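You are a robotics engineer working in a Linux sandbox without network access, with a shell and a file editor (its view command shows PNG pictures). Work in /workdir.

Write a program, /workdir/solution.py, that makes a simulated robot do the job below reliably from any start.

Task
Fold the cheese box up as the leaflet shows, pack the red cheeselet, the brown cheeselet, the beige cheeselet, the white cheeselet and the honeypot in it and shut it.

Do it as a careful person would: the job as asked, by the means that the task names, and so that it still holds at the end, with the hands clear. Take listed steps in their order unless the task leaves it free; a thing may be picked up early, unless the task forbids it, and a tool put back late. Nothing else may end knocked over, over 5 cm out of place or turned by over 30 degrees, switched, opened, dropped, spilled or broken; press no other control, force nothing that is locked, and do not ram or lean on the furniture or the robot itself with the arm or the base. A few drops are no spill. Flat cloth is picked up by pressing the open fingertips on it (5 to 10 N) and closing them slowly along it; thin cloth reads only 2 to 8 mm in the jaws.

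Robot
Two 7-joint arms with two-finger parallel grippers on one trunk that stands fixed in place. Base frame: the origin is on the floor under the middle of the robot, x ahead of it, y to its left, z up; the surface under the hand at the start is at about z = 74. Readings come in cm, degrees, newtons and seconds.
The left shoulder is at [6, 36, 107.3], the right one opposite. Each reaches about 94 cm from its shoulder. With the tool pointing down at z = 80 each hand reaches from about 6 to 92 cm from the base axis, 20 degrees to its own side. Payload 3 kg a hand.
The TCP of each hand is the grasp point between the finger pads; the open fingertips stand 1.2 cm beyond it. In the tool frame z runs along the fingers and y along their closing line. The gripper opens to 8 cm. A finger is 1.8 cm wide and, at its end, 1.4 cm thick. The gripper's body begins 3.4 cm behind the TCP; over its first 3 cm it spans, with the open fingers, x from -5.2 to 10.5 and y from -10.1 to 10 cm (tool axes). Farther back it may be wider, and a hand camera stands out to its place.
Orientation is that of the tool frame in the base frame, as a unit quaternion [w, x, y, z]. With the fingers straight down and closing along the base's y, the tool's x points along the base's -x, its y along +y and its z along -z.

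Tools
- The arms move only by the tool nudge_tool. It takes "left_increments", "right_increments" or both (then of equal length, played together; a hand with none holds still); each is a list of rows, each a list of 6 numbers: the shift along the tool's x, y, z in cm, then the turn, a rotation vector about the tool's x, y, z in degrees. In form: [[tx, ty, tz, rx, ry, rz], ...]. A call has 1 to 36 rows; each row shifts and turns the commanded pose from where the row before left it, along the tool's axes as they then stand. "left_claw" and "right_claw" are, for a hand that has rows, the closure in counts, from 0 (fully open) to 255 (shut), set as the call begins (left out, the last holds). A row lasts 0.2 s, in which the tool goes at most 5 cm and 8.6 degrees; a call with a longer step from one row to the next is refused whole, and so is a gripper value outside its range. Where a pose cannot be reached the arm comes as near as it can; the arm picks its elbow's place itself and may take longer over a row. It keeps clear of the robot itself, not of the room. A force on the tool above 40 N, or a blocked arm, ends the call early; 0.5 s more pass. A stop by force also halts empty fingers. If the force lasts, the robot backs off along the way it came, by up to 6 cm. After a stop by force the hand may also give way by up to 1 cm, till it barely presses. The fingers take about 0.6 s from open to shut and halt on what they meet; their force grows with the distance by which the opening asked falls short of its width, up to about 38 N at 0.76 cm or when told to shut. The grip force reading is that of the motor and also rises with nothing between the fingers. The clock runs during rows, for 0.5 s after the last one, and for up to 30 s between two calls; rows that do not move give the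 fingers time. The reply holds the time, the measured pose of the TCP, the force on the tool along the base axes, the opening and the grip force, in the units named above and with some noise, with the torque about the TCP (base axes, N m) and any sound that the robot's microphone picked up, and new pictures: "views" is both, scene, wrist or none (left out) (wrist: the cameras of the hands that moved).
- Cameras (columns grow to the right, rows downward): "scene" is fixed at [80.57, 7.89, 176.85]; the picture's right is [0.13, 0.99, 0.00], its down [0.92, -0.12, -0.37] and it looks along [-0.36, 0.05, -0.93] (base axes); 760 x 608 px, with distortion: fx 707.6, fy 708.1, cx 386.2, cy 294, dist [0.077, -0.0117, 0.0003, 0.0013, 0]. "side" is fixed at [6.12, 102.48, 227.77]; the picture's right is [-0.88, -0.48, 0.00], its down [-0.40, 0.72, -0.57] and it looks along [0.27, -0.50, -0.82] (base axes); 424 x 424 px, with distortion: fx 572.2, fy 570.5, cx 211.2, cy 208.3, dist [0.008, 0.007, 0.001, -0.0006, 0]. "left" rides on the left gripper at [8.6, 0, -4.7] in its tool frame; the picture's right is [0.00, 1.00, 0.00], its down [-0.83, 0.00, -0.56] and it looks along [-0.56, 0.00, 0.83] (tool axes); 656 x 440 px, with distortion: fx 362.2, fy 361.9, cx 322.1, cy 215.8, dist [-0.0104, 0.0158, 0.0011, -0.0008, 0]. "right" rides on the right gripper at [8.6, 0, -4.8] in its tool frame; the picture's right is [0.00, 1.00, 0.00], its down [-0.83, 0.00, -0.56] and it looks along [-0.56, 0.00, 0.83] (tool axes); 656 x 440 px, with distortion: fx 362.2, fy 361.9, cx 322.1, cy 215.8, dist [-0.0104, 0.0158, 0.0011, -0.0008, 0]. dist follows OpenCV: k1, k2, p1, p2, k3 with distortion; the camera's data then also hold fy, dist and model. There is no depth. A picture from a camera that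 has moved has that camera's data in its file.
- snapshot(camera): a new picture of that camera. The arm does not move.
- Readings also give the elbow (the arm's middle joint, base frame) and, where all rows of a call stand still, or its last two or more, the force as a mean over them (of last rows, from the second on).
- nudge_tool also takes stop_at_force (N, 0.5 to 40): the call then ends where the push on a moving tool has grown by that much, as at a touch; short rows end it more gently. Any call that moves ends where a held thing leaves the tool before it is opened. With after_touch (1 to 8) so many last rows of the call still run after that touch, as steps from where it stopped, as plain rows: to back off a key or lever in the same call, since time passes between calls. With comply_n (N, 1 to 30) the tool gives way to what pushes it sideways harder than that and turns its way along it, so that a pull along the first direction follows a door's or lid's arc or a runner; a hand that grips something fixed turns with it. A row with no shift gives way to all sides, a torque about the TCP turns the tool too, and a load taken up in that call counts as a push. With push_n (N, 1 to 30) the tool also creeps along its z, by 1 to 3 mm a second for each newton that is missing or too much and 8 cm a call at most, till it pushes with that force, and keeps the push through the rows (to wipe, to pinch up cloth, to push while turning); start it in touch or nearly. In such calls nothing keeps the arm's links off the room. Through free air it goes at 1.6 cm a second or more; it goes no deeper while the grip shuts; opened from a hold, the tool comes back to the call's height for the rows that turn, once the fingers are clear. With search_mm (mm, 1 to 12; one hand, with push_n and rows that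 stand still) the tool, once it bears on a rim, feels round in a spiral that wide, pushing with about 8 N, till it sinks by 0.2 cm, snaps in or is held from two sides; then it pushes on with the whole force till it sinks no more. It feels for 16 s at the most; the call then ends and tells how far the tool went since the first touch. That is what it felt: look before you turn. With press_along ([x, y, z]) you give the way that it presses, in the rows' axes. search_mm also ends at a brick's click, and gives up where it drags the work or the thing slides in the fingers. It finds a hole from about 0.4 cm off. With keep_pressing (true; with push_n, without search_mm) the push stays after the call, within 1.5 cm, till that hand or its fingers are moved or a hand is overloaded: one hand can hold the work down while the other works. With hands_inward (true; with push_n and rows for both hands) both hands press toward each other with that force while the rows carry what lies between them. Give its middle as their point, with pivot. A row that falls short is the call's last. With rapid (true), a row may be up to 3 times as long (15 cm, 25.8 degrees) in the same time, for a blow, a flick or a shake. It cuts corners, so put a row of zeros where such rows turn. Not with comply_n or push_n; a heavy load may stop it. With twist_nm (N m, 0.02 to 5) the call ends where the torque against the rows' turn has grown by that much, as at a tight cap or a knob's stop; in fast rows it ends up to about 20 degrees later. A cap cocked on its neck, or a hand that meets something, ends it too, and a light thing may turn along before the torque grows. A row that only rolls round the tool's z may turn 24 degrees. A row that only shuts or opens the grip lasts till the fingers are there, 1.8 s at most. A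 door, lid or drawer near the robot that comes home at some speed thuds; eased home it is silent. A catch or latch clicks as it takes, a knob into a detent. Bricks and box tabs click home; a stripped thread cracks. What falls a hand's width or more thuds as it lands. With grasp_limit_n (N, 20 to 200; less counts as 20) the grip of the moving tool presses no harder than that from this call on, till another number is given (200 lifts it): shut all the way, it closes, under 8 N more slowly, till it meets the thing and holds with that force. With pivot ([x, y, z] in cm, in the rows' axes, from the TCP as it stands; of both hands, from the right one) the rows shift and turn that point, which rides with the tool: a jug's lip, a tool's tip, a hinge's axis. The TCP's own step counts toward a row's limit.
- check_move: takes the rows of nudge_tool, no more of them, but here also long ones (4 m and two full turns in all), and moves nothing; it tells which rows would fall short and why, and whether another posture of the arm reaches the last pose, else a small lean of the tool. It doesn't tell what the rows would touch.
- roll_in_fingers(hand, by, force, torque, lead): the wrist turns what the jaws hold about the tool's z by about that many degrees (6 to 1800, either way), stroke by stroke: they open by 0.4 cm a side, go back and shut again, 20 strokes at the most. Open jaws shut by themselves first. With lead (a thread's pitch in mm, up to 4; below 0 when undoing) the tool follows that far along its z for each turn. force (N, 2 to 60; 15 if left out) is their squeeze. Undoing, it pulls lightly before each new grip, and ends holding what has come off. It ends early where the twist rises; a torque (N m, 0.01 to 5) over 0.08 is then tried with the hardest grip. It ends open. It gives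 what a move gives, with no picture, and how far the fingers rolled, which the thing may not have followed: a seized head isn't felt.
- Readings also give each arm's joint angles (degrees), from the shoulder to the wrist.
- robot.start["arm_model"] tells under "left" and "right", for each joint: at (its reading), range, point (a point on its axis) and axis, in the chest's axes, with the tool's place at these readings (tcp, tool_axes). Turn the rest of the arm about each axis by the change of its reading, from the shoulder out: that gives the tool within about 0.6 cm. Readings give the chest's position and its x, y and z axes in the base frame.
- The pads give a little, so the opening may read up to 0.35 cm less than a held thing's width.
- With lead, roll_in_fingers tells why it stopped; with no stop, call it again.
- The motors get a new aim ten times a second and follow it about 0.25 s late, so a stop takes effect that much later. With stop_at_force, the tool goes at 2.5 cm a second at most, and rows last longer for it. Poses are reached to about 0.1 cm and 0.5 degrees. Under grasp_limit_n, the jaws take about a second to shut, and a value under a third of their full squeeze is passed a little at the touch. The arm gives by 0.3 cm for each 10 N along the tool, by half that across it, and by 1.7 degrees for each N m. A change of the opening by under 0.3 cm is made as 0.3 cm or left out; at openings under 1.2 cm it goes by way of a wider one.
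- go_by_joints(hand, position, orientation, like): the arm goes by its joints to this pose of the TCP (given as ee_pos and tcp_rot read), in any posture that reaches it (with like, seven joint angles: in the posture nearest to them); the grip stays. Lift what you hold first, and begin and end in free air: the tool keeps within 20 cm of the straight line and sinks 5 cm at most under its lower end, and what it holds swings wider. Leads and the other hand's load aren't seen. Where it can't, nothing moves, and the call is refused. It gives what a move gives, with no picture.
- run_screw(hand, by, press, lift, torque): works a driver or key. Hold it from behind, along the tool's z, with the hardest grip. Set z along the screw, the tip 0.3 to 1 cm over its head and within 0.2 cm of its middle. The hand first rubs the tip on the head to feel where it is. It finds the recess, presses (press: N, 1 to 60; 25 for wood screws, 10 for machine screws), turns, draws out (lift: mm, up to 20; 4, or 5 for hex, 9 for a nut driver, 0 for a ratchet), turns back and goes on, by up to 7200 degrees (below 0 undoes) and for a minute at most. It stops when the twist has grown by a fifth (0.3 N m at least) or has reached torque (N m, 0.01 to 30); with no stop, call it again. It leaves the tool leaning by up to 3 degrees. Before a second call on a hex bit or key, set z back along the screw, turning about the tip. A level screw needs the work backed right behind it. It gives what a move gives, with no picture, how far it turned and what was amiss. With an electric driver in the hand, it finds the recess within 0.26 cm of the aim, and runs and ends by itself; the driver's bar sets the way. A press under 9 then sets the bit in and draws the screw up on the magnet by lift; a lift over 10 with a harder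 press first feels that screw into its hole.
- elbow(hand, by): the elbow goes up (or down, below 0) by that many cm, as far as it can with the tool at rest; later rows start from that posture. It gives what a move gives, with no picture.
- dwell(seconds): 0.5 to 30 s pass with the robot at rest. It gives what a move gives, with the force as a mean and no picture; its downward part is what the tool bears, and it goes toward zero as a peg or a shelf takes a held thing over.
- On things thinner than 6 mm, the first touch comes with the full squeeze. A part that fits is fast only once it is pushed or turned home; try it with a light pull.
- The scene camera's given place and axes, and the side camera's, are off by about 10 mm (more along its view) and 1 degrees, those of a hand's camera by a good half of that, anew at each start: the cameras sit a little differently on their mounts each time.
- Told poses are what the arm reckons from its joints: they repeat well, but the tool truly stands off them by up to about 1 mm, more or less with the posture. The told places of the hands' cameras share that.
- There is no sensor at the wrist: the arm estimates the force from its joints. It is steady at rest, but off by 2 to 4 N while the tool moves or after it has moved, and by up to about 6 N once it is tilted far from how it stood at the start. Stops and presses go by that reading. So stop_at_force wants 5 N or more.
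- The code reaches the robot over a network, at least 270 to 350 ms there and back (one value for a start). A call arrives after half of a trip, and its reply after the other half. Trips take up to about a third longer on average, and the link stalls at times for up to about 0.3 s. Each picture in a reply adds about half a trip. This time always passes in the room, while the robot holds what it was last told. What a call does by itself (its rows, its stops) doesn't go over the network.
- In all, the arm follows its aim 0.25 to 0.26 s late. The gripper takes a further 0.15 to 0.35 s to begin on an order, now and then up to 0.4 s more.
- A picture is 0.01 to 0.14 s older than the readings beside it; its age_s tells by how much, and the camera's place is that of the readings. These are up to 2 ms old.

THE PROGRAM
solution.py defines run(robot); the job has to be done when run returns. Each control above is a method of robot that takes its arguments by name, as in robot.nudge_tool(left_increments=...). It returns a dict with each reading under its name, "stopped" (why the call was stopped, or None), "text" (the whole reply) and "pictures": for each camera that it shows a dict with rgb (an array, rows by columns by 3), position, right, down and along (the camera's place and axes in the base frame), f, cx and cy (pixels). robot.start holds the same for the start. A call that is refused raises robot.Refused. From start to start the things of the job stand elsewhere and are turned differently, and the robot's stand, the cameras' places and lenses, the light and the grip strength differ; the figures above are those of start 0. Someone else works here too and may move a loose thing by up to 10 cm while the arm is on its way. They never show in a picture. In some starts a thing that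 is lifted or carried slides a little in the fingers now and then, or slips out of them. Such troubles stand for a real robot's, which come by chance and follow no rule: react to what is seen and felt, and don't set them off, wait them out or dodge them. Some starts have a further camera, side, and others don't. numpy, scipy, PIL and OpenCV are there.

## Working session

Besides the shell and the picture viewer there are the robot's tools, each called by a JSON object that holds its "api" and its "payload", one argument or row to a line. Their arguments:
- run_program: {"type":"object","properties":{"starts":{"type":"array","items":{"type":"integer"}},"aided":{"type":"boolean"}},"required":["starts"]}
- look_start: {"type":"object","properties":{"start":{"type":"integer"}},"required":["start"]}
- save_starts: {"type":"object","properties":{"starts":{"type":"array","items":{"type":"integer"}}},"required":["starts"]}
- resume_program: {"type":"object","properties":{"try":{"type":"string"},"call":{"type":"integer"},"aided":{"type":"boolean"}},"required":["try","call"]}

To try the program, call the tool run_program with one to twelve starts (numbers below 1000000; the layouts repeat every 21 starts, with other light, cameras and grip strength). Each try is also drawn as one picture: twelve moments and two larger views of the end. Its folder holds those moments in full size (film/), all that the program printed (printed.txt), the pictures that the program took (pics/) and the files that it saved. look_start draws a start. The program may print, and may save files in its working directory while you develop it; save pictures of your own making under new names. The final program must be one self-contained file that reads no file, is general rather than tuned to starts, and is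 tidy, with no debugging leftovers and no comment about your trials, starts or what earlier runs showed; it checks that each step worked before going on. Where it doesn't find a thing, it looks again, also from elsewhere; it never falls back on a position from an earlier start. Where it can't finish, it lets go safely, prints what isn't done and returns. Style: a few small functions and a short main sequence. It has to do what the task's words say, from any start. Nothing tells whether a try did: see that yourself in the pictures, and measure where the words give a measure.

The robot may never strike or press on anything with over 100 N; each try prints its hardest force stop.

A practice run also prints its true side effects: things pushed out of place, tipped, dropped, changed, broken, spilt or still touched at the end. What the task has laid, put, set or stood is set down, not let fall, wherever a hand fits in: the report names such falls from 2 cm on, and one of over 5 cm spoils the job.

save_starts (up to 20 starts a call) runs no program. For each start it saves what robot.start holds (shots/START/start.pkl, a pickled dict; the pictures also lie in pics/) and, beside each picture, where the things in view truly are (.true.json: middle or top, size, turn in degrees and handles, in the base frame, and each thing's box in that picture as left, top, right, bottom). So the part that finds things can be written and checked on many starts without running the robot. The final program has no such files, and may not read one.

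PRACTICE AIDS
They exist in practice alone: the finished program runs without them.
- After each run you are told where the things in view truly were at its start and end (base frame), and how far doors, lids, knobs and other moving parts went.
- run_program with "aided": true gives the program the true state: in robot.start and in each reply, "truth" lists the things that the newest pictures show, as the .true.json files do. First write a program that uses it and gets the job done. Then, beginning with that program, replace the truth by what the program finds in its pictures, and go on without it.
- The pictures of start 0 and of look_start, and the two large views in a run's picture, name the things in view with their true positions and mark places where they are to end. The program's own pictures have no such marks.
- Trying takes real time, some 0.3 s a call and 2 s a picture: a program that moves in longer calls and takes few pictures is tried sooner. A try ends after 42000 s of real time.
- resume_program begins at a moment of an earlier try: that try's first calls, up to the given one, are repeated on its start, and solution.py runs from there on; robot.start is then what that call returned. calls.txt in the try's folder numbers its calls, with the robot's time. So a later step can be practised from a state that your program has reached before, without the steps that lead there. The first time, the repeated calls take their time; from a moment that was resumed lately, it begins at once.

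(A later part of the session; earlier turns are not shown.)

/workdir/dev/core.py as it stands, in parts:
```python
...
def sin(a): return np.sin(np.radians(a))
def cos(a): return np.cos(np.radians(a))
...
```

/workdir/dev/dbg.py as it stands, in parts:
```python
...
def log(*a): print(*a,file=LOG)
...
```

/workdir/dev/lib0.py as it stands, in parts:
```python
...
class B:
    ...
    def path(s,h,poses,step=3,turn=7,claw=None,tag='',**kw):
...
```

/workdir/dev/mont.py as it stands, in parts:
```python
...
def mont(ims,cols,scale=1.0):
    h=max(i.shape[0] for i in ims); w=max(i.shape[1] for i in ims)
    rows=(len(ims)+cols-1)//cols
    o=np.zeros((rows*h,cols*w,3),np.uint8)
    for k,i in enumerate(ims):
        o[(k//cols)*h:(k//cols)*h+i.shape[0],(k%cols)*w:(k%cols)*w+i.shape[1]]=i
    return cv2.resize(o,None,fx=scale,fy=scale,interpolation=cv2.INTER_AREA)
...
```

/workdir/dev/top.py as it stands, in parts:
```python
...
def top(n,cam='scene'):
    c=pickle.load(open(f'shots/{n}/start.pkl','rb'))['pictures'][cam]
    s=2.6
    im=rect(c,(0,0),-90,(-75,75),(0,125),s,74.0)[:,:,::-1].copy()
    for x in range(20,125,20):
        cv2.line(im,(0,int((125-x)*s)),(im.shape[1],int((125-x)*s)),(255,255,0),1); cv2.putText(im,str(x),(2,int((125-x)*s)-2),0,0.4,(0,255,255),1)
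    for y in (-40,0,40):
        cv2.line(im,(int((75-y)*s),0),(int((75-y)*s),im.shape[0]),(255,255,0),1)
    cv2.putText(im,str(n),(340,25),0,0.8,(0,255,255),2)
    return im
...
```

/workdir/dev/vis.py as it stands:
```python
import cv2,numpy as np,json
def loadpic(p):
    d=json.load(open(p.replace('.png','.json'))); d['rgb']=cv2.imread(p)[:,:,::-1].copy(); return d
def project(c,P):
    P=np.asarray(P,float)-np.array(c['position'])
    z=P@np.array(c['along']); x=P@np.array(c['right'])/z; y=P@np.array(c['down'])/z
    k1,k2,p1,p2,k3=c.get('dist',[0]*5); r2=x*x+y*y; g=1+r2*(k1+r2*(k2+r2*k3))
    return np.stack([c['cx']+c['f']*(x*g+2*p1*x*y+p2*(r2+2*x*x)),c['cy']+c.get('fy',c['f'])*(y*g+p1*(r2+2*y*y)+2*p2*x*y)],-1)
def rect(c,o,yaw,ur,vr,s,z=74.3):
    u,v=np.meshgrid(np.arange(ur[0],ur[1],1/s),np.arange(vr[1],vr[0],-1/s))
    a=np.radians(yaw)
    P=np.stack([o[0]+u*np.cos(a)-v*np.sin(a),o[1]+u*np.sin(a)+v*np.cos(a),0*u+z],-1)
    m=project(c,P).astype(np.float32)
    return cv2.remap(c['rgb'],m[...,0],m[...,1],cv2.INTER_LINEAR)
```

View /workdir/dev/a.png

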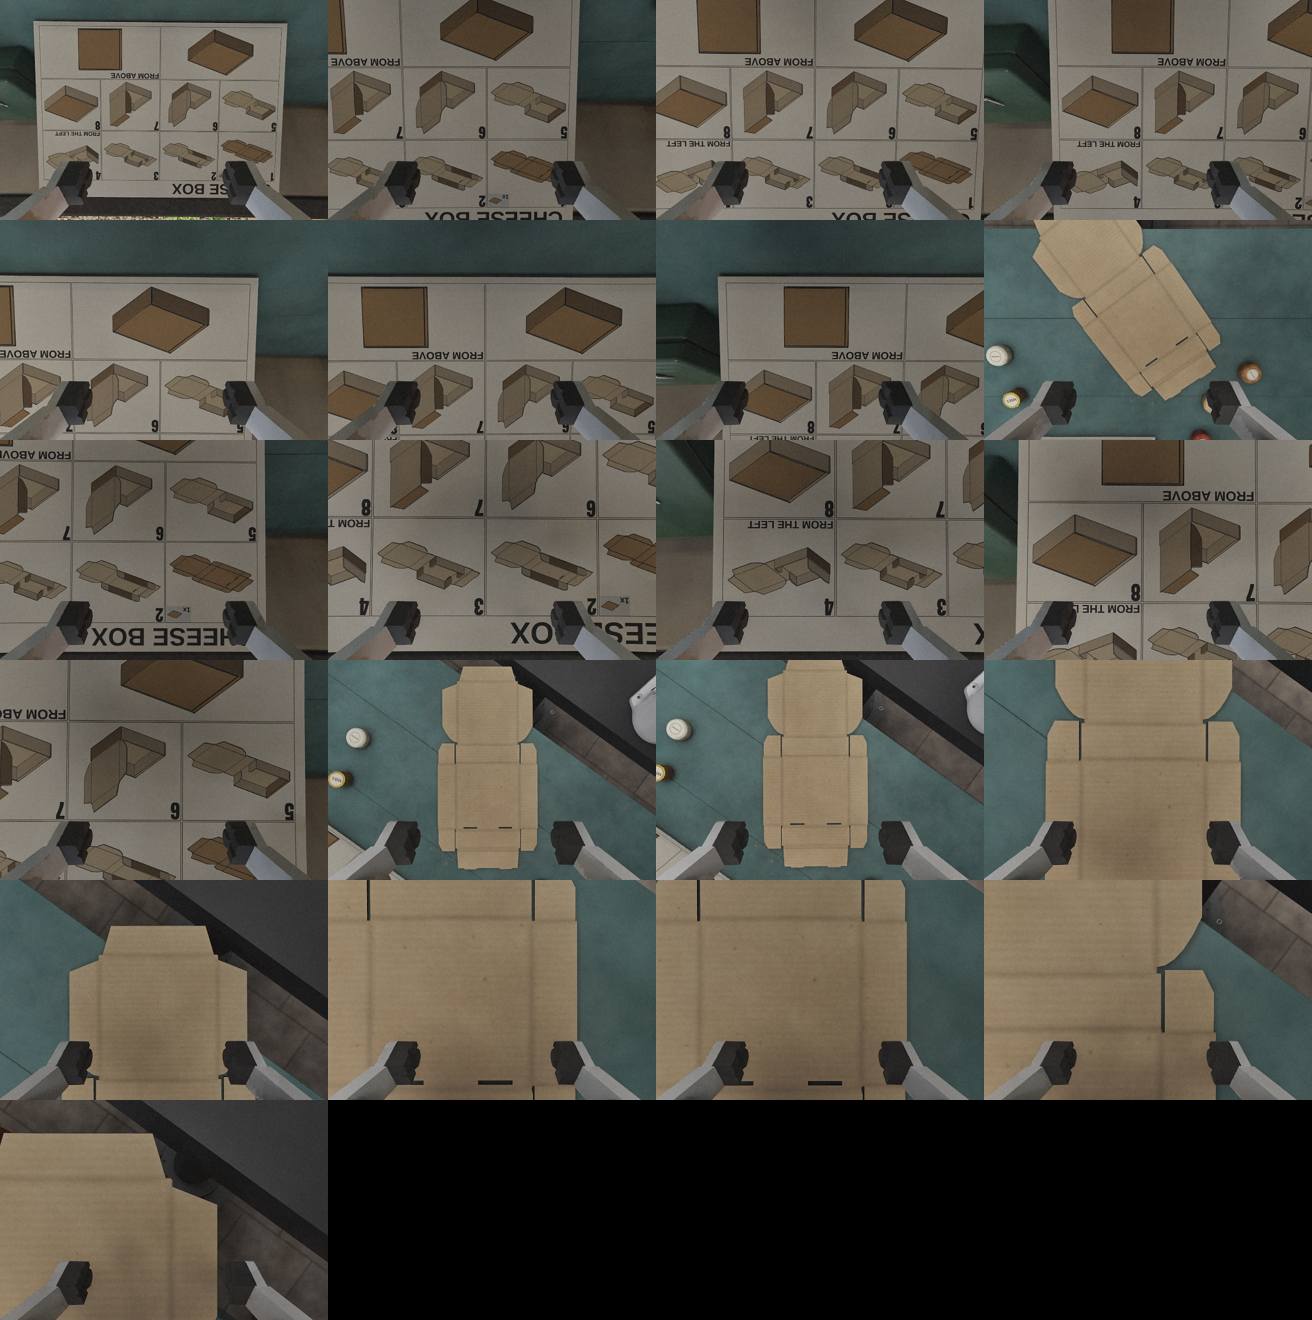

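```bash
cd /workdir && cat dev/arm.py | head -60; cat dev/guard.py | head -30; python3 -c "
import pickle;d=pickle.load(open('shots/3/start.pkl','rb'));print([k for k in d]);p=d['pictures']['left'];print({k:v for k,v in p.items() if k!='rgb'})
for s in range(20):
    d=pickle.load(open(f'shots/{s}/start.pkl','rb'));print(s,d['left_ee_pos'],d['right_ee_pos'],end=' | ')
"
```

```text
import numpy as np,pickle
from scipy.spatial.transform import Rotation as Ro
from scipy.optimize import least_squares
M=pickle.load(open('/workdir/shots/15/start.pkl','rb'))['arm_model']
CH=np.array([0,0,107.3])
def fk(h,q):
    m=M[h]; R=np.eye(3); t=np.zeros(3); P=[]
    for i in range(7):
        p=np.array(m['point'][i]); a=np.array(m['axis'][i])
        P.append(R@p+t+CH)
        r=Ro.from_rotvec(a*np.radians(q[i]-m['at'][i])).as_matrix()
        t=t+R@(p-r@p); R=R@r
    return R@np.array(m['tcp'])+t+CH,R@np.array(m['tool_axes']).T,np.array(P)
def swivel(h,P):
    s,e,w=P[0],P[3],P[4]; n=(w-s)/np.linalg.norm(w-s); up=np.array([0,0,1.])-n*n[2]; up/=np.linalg.norm(up)
    out=np.cross(up,n)*(1 if h=='left' else -1)
    return np.degrees(np.arctan2((e-s)@out,(e-s)@up))
def ik(h,p,r,sw,q0):
    def f(q):
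        a,b,P=fk(h,q); return np.r_[a-p,np.degrees(Ro.from_matrix(b.T@r).as_rotvec())*.3,(swivel(h,P)-sw)*.3]
    lo,hi=np.array(M[h]['range']).T
    s=least_squares(f,q0,bounds=(lo,hi)); return s.x,s.cost
def down(cam):
    x=np.array(cam,float); z=np.array([0,0,-1.]); return np.column_stack([x,np.cross(z,x),z])
if __name__=='__main__':
    np.set_printoptions(precision=0,suppress=True,linewidth=200)
    for h,s in (('left',1),('right',-1)):
      for sw in (0,20,35,50):
        for p,c in (([50,28*s,92],[-1,0,0]),([50,28*s,92],[0,s,0]),([58,2*s,75.5],[1,0,0]),([68,2*s,75.5],[0,s,0]),([36,2*s,75.5],[0,s,0]),([46,2*s,75.5],[-1,0,0])):
            q0=np.array([0,20,0,120,0,50,-90 if c[1] else (-170 if c[0]>0 else 0)],float)
            q0[0]=-sw*.8; q0[2]=sw
            q,e=ik(h,np.array(p),down(c),sw,q0); print(h,sw,p,c,q,'%.2f'%e,fk(h,q)[2][3])
      break
from arm import *
def R2(t): return np.array([[np.cos(np.radians(t)),-np.sin(np.radians(t)),0],[np.sin(np.radians(t)),np.cos(np.radians(t)),0],[0,0,1]])
def segs(h,tip,cam,sw):
    s=1 if h=='left' else -1
    a=np.degrees(np.arctan2(cam[1]*s,-cam[0])); a=a if a>-100 else a+360
    q,e=ik(h,np.array(tip)+[0,0,1.25],down(cam),sw,np.array([20-sw*.8,45,sw,120,-sw,40,np.clip(40+sw-a,-200,110)],float))
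    p,r,P=fk(h,q); t=np.array(tip,float)
    L=lambda a,b:np.linspace(a,b,12)
    return dict(arm=np.r_[L(P[2],P[3]),L(P[3],P[4]),L(P[4],t+[0,0,22]),L(t+[0,0,15],t+[0,0,26])],hand=L(t+[0,0,8]-7*r[:,1],t+[0,0,8]+7*r[:,1]),e=e,E=P[3],q=q)
def dist(a,b): return np.linalg.norm(a[:,None]-b[None],axis=2).min()
def gap(A,B): return dist(A['arm'],B['arm']),min(dist(A['arm'],B['hand']),dist(A['hand'],B['arm']))
if __name__=='__main__':
    np.set_printoptions(precision=1,suppress=True,linewidth=200)
    U,V=np.eye(3)[:2]
    def case(o,th,l,lc,ls,r,rc,rs,tag=''):
        M=R2(th); o=np.array([*o,74.])
        A=segs('left',o+M@l,M@lc,ls); B=segs('right',o+M@r,M@rc,rs)
        print(tag,np.array(gap(A,B)),A['E'].round(),B['E'].round(),'q7',A['q'][6].round(),B['q'][6].round(),'%.1f %.1f'%(A['e'],B['e']))
    o=(51.6,5.8)
    case(o,2.7,[5.5,26,.3],U,52,[-12.19,22.08,1.5],-U,-8,'blk1')
    case(o,2.7,[13.6,26,.8],U,55,[-5.5,22,.3],-U,15,'blk2')
    case(o,2.7,[5.5,26,.3],U,52,[-14.26,21.07,13],-V,18,'blk3')
    case(o,2.7,[4.5,2,.3],U,55,[-12.9,-2,3.6],-V,20,'ok1')
    case(o,2.7,[13,2.2,3.7],V,45,[-4.5,-2,.3],-U,20,'ok2')
    for th in (0,15,25):
      for x0 in (42,63):
        for y0 in (-11,11):
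          for sw in (0,35):
            case((x0,y0),th,[6,2,.3],U,sw,[-11.7,-2,2.8],-V,sw,f'{th} {x0} {y0} {sw} a')
            case((x0,y0),th,[11.7,2,2.8],V,sw,[-6,-2,.3],-U,sw,f'{th} {x0} {y0} {sw} b')
['stopped', 'text', 'time', 'left_ee_pos', 'left_tcp_rot', 'left_ft_force', 'left_moment', 'left_finger_gap', 'left_grasp_force', 'left_joint angles', 'left_elbow', 'right_ee_pos', 'right_tcp_rot', 'right_ft_force', 'right_moment', 'right_finger_gap', 'right_grasp_force', 'right_joint angles', 'right_elbow', 'chest position', 'chest axes', 'pictures', 'arm_model']
{'position': array([ 38.96,  37.96, 110.36]), 'right': array([-2.e-04,  1.e+00,  8.e-04]), 'down': array([ 8.260e-01, -3.000e-04,  5.637e-01]), 'along': array([ 5.637e-01,  7.000e-04, -8.260e-01]), 'f': 362.2, 'cx': 322.1, 'cy': 215.8, 'fy': 361.9, 'dist': array([-0.0104,  0.0158,  0.0011, -0.0008,  0.    ]), 'model': 'radial', 'age_s': 0.041}
0 [53.49, 45.06, 98.09] [52.48, -8.75, 103.17] | 1 [34.77, 66.6, 98.9] [60.19, -25.62, 108.0] | 2 [49.95, 28.27, 106.48] [53.24, -25.09, 98.48] | 3 [47.45, 37.9, 105.51] [68.12, -2.89, 98.9] | 4 [48.66, 37.36, 102.22] [47.92, -7.62, 105.87] | 5 [53.77, 23.35, 98.87] [48.0, -23.74, 101.38] | 6 [51.36, 44.84, 98.09] [65.75, -15.84, 101.22] | 7 [50.55, 24.04, 100.07] [63.03, -22.1, 102.72] | 8 [58.17, 34.48, 97.53] [50.16, -17.36, 106.5] | 9 [50.04, 30.84, 100.19] [61.81, -19.68, 104.53] | 10 [48.86, 36.51, 97.31] [40.48, -6.73, 108.21] | 11 [56.9, 22.38, 98.72] [51.52, -23.3, 99.92] | 12 [43.93, 52.33, 99.37] [62.41, 4.79, 105.49] | 13 [48.09, 27.75, 102.79] [50.35, -20.5, 98.98] | 14 [52.26, 43.6, 97.74] [51.78, -9.02, 100.11] | 15 [42.49, 32.52, 104.24] [47.89, -7.95, 101.31] | 16 [65.32, 17.13, 107.65] [45.97, -29.67, 103.07] | 17 [55.43, 25.78, 103.08] [63.42, -21.46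, 103.51] | 18 [56.87, 35.91, 101.07] [60.47, -22.17, 98.27] | 19 [47.9, 36.73, 103.52] [48.33, -4.2, 100.99] | 
```

```bash
cd /workdir && python3 - <<'E'
import sys; sys.path.insert(0,'dev')
from vis import *; from mont import mont
import pickle
def top(n,cam='scene'):
    c=pickle.load(open(f'shots/{n}/start.pkl','rb'))['pictures'][cam]
    s=2.0
    im=rect(c,(0,0),-90,(-75,75),(5,120),s,74.0)[:,:,::-1].copy()
    for x in range(20,120,20):
        cv2.line(im,(0,int((120-x)*s)),(im.shape[1],int((120-x)*s)),(255,255,0),1); cv2.putText(im,str(x),(2,int((120-x)*s)-2),0,0.35,(0,255,255),1)
    for y in (-40,0,40):
        cv2.line(im,(int((75-y)*s),0),(int((75-y)*s),im.shape[0]),(255,255,0),1)
    cv2.putText(im,str(n),(260,25),0,0.8,(0,255,255),2)
    return im
cv2.imwrite('dev/v.png',mont([top(n) for n in range(0,20)],5))
E
```

```text
(no output)
```

View /workdir/dev/v.png

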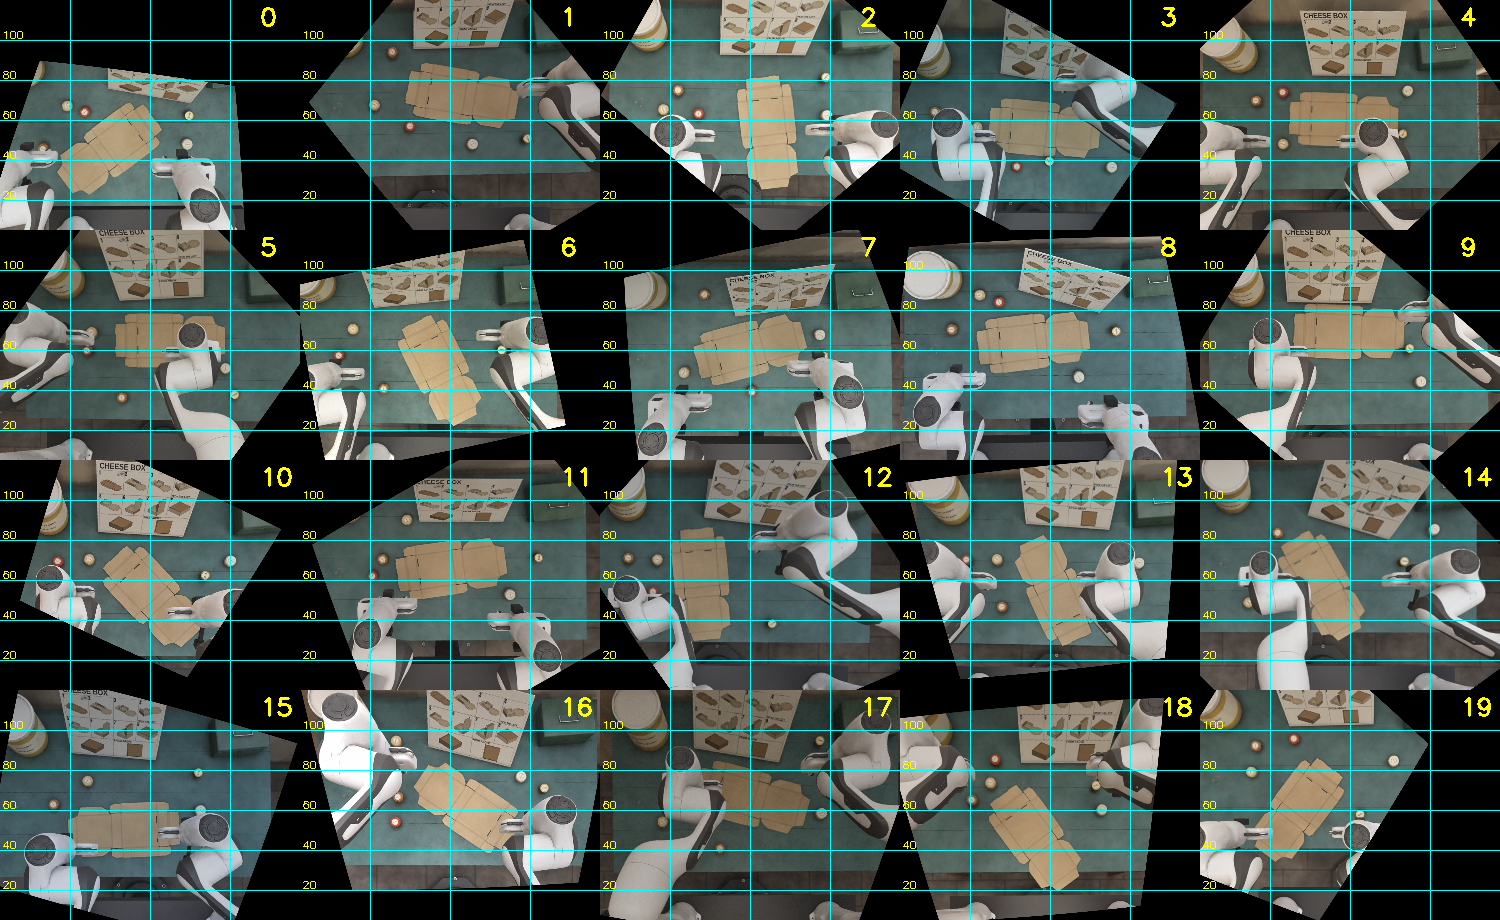

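```bash
cd /workdir
python3 - <<'E'
import sys; sys.path.insert(0,'dev')
from vis import *; import pickle,glob
np.set_printoptions(precision=2,suppress=True,linewidth=200)
R={}
def col(c,P):
    m=project(c,P); h,w=c['rgb'].shape[:2]
    ok=(m[:,0]>3)&(m[:,0]<w-3)&(m[:,1]>3)&(m[:,1]<h*0.68)
    if ok.sum()<0.5*len(P): return None
    return np.median(c['rgb'][m[ok,1].astype(int),m[ok,0].astype(int)].astype(float),0)
for s in list(range(20))+list(range(21,41)):
    d=pickle.load(open(f'shots/{s}/start.pkl','rb')); T={}
    for f in glob.glob(f'shots/{s}/pics/*.true.json'):
        t=json.load(open(f)); t=t if isinstance(t,list) else t.get('things',t)
        for x in t: T[x['name']]=x
    for cam in ('left','right'):
        c=d['pictures'][cam]; im=c['rgb'][:300].reshape(-1,3).astype(float)+1
        w=np.log(im[:,0]/im[:,1]); tb=im[w<-0.12]
        if len(tb)>5000: R.setdefault('table',[]).append(np.median(tb,0))
        a=np.linspace(0,6.28,40)
        ring=lambda t,r,z:np.array(t['centre'])*[1,1,0]+np.c_[r*np.cos(a),r*np.sin(a),0*a+z]
        for n,r,z in (('cheese box',4,74.3),('red cheeselet',2.2,76.3),('brown cheeselet',2.2,76.3),('beige cheeselet',2.2,76.3),('white cheeselet',2.2,76.3),('honeypot',1.95,77),('green cash chest',5,80)):
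            if n in T:
                v=col(c,ring(T[n],r,z))
                if v is not None: R.setdefault(n,[]).append(v+1)
for n,v in R.items():
    v=np.array(v); f=np.c_[np.log(v[:,0]/v[:,1]),np.log(v[:,2]/v[:,1]),v[:,1]]
    print(n,len(v),*[np.percentile(f[:,i],[0,10,50,90,100]) for i in range(3)])
print([ (pickle.load(open(f'shots/{s}/start.pkl','rb'))['pictures']['left']['f'],pickle.load(open(f'shots/{s}/start.pkl','rb'))['pictures']['left']['rgb'].shape[:2]) for s in (0,1,2,3,25)])
d=pickle.load(open('shots/3/start.pkl','rb')); print(d['arm_model']['left']['range'],d['arm_model']['right']['range'])
E
```

```text
table 80 [-0.29 -0.27 -0.23 -0.19 -0.14] [-0.08 -0.06 -0.02  0.02  0.06] [ 78.   89.  103.5 121.1 139. ]
red cheeselet 25 [-0.12  0.26  0.58  0.72  0.76] [-0.31 -0.24 -0.21 -0.06 -0.01] [ 45.   66.   79.   92.3 103. ]
brown cheeselet 22 [-0.25  0.28  0.33  0.38  0.43] [-0.47 -0.44 -0.35 -0.18  0.01] [ 68.    75.3   99.   122.15 129.5 ]
beige cheeselet 26 [-0.16  0.08  0.13  0.17  0.2 ] [-0.38 -0.35 -0.27 -0.22 -0.07] [ 93.5  121.75 152.75 182.75 195.  ]
cheese box 60 [0.08 0.11 0.15 0.19 0.21] [-0.3  -0.28 -0.24 -0.2  -0.18] [114.5 131.9 147.  168.3 198. ]
white cheeselet 21 [-0.26  0.01  0.04  0.09  0.12] [-0.16 -0.14 -0.1  -0.05 -0.03] [ 80.5 135.5 177.  206.5 249. ]
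honeypot 29 [-0.24 -0.18  0.12  0.19  0.23] [-0.79 -0.65 -0.5  -0.03  0.02] [ 73.  106.4 145.5 175.6 185.5]
[(362.2, (440, 656)), (362.2, (440, 656)), (362.2, (440, 656)), (362.2, (440, 656)), (362.2, (440, 656))]
[[-164.0, 164.0], [-99.0, 99.0], [-164.0, 164.0], [6.0, 174.0], [-164.0, 164.0], [-33.0, 179.0], [-209.0, 119.0]] [[-164.0, 164.0], [-99.0, 99.0], [-164.0, 164.0], [6.0, 174.0], [-164.0, 164.0], [-33.0, 179.0], [-209.0, 119.0]]
```

```bash
cd /workdir && ls -la . dev
```

```text
.:
total 68
drwxr-xr-x  8 agent agent  4096 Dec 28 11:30 .
drwxr-xr-x 22 root  root   4096 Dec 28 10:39 ..
drwxr-xr-x  2 agent agent  4096 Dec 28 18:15 __pycache__
drwxr-xr-x  2 agent agent  4096 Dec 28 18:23 dev
drwxr-xr-x  2 agent agent  4096 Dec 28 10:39 pics
drwxr-xr-x 65 agent agent  4096 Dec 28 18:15 runs
drwxr-xr-x 42 agent agent  4096 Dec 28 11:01 shots
-rw-r--r--  1 agent agent 22545 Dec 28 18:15 solution.py
drwxr-xr-x  3 agent agent  4096 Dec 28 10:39 start0

dev:
total 13692
drwxr-xr-x 2 agent agent    4096 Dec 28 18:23 .
drwxr-xr-x 8 agent agent    4096 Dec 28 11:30 ..
-rw-r--r-- 1 agent agent 2142718 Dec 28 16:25 a.png
-rw-r--r-- 1 agent agent    1687 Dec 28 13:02 arm.py
-rw-r--r-- 1 agent agent 1248998 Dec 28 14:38 b.png
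-rwxr-xr-x 1 agent agent     178 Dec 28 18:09 c2
-rwxr-xr-x 1 agent agent     207 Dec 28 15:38 cl
-rw-r--r-- 1 agent agent    4844 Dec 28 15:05 core.py
-rw-r--r-- 1 agent agent    3367 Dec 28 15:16 dbg.py
-rwxr-xr-x 1 agent agent      92 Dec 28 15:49 e2
-rwxr-xr-x 1 agent agent     718 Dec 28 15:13 ev
-rw-r--r-- 1 agent agent    3841 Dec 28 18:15 exp.py
-rw-r--r-- 1 agent agent     903 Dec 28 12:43 exp_full.py
-rw-r--r-- 1 agent agent   10493 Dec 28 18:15 fold.py
-rw-r--r-- 1 agent agent    1814 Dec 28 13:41 guard.py
-rwxr-xr-x 1 agent agent      59 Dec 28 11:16 lg
-rw-r--r-- 1 agent agent    2387 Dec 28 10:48 lib0.py
-rwxr-xr-x 1 agent agent     393 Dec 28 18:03 m
-rw-r--r-- 1 agent agent 2579335 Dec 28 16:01 m0.png
-rw-r--r-- 1 agent agent 2642294 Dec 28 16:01 m12.png
-rw-r--r-- 1 agent agent  818390 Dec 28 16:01 m18.png
-rw-r--r-- 1 agent agent 2672701 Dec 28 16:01 m6.png
-rwxr-xr-x 1 agent agent     124 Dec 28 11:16 mk
-rw-r--r-- 1 agent agent     768 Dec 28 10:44 mont.py
-rw-r--r-- 1 agent agent   22545 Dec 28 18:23 proto_065.py
-rwxr-xr-x 1 agent agent     130 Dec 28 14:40 rs
-rw-r--r-- 1 agent agent     744 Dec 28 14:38 top.py
-rwxr-xr-x 1 agent agent     203 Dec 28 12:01 tr
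-rw-r--r-- 1 agent agent 1776677 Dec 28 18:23 v.png
-rw-r--r-- 1 agent agent     821 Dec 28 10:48 vis.py
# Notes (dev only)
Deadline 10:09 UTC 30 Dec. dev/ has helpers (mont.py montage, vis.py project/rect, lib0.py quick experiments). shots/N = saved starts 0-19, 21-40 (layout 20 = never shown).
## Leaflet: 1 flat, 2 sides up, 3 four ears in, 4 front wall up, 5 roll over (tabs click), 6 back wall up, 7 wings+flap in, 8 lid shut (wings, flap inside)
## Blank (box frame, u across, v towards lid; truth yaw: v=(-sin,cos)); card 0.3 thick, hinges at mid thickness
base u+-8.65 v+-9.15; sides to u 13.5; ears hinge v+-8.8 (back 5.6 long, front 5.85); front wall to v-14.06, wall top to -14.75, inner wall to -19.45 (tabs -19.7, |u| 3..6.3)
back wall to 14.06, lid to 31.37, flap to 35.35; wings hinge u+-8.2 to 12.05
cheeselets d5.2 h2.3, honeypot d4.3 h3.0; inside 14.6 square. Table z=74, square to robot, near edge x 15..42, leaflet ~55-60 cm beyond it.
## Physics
TCP z at touch: table +1.25, card +1.49. Crease: rest ~ 0.6*(max-13deg); 0.43 Ncm/deg for 17 cm crease.
```

```bash
cd /workdir && cat dev/core.py && cat dev/mk
```

```text
import numpy as np
import cv2
from scipy.spatial.transform import Rotation

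HANDS = ("left", "right")
TIP = 1.25
TABLE = 74.0
PARK = 28
ELBOW_OUT = [-55, 42, 72, 135, -52, 50, 45]
UP = np.array([0.0, 0.0, 1.0])
U = np.array([1.0, 0.0, 0.0])
V = np.array([0.0, 1.0, 0.0])


class Failed(Exception):
    pass


def sin(a): return np.sin(np.radians(a))
def cos(a): return np.cos(np.radians(a))
def turn(axis, a): return Rotation.from_rotvec(np.radians(a) * np.asarray(axis, float)).as_matrix()
def span(a, b, step): return np.linspace(a, b, int(np.ceil(abs(b - a) / step)) + 1)


class Frame:
    def __init__(self, origin, u, v):
        self.origin = np.array(origin, float)
        self.axes = np.column_stack([u, v, UP])

    def point(self, p): return self.origin + np.asarray(p, float) @ self.axes.T
    def local(self, p): return (np.asarray(p, float) - self.origin) @ self.axes

    def tool(self, tip, camera, along=-UP):
        z = self.axes @ along
        x = self.axes @ camera
        x = x - z * (x @ z)
        x /= np.linalg.norm(x)
        return self.point(tip) - TIP * z, np.column_stack([x, np.cross(z, x), z])


class Hand:
    def __init__(self, robot, name):
        self.robot, self.name = robot, name
        self.side = 1 if name == "left" else -1
        self.read(robot.start)
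        self.aim = self.pose
        self.pressing = False

    def read(self, reply):
        w, x, y, z = reply[self.name + "_tcp_rot"]
        self.pose = np.array(reply[self.name + "_ee_pos"]), Rotation.from_quat([x, y, z, w]).as_matrix()
        self.force = np.array(reply[self.name + "_ft_force"])
        self.gap = reply[self.name + "_finger_gap"]
        self.reply = reply

    def tip(self): return self.pose[0] + TIP * self.pose[1][:, 2]

    def rows(self, poses, step):
        (p0, r0), rows = self.aim, []
        for p, r in poses:
            spin = Rotation.from_matrix(r0.T @ r).as_rotvec()
            n = int(max(np.linalg.norm(p - p0) / step, np.degrees(np.linalg.norm(spin)) / 8.4)) + 1
            for i in range(n):
                axes = r0 @ Rotation.from_rotvec(spin * i / n).as_matrix()
                rows.append(np.r_[(p - p0) @ axes / n, np.degrees(spin) / n].tolist())
            p0, r0 = p, r
        self.aim = p0, r0
        return rows

    def play(self, rows, gap=None, **options):
        if gap is not None:
            options[self.name + "_claw"] = int(round(255 * (1 - gap / 8)))
        for i in range(0, len(rows), 36):
            self.read(self.robot.nudge_tool(**{self.name + "_increments": rows[i:i + 36]}, **options))
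            if self.reply["stopped"] or "out of reach" in self.reply["text"]:
                self.aim = self.pose
                return False
        if np.linalg.norm(self.pose[0] - self.aim[0]) > 0.5 + 0.03 * np.linalg.norm(self.force):
            self.aim = self.pose
            return False
        return True

    def spread(self, x=52):
        """Take a posture with the elbow swung outward, which leaves the middle free for both hands."""
        self.rise(16)
        self.read(self.robot.go_by_joints(hand=self.name, position=[x, self.home, TABLE + 16],
                                          orientation=[0, 0, 1, 0], like=ELBOW_OUT))
        self.aim = self.pose

    def move(self, *poses, step=4.5, **options):
        return self.play(self.rows(poses, min(step, 2.5) if self.other.pressing else step), **options)

    def shift(self, by, **options):
        return self.move((self.aim[0] + by, self.aim[1]), **options)

    def feel(self, by, force=6, step=0.15):
        return not self.shift(by, step=step, stop_at_force=force)

    def grip(self, gap, **options):
        self.play([[0.0] * 6], gap=gap, **options)

    def rise(self, height):
        self.aim = self.pose if self.pressing else self.aim
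        if self.pressing:
            self.pressing = False
            self.shift(1.5 * UP, step=0.8)
            self.aim = self.pose
        lack = TABLE + height + TIP - self.aim[0][2]
        if lack > 0.1:
            self.shift(lack * UP)

    def park(self, height=13):
        self.rise(height)
        p, r = self.aim
        if self.side * (p[1] - self.home) < 0:
            self.move((np.array([p[0], self.home, p[2]]), r))

    def reach(self, pose, height=13, **options):
        p, r = pose
        self.rise(height)
        here, now = self.aim
        top = np.array([p[0], p[1], max(TABLE + height + TIP, p[2])])
        way = [(top, r), pose]
        if np.trace(now.T @ r) < 2.7 or abs(here[0] - p[0]) > 12:
            self.park(height)
            here = self.aim[0]
            way.insert(0, (np.array([p[0], here[1], top[2]]), r))
            if now[:, 0] @ r[:, 0] < -0.5:
                way.insert(0, (here, Frame([0, 0, 0], U, V).tool([0, 0, 0], self.side * V)[1]))
        return self.move(*way, **options)
#!/bin/bash
cd /workdir; cat dev/core.py dev/dbg.py dev/fold.py dev/exp.py > solution.py; python3 -m py_compile solution.py
```

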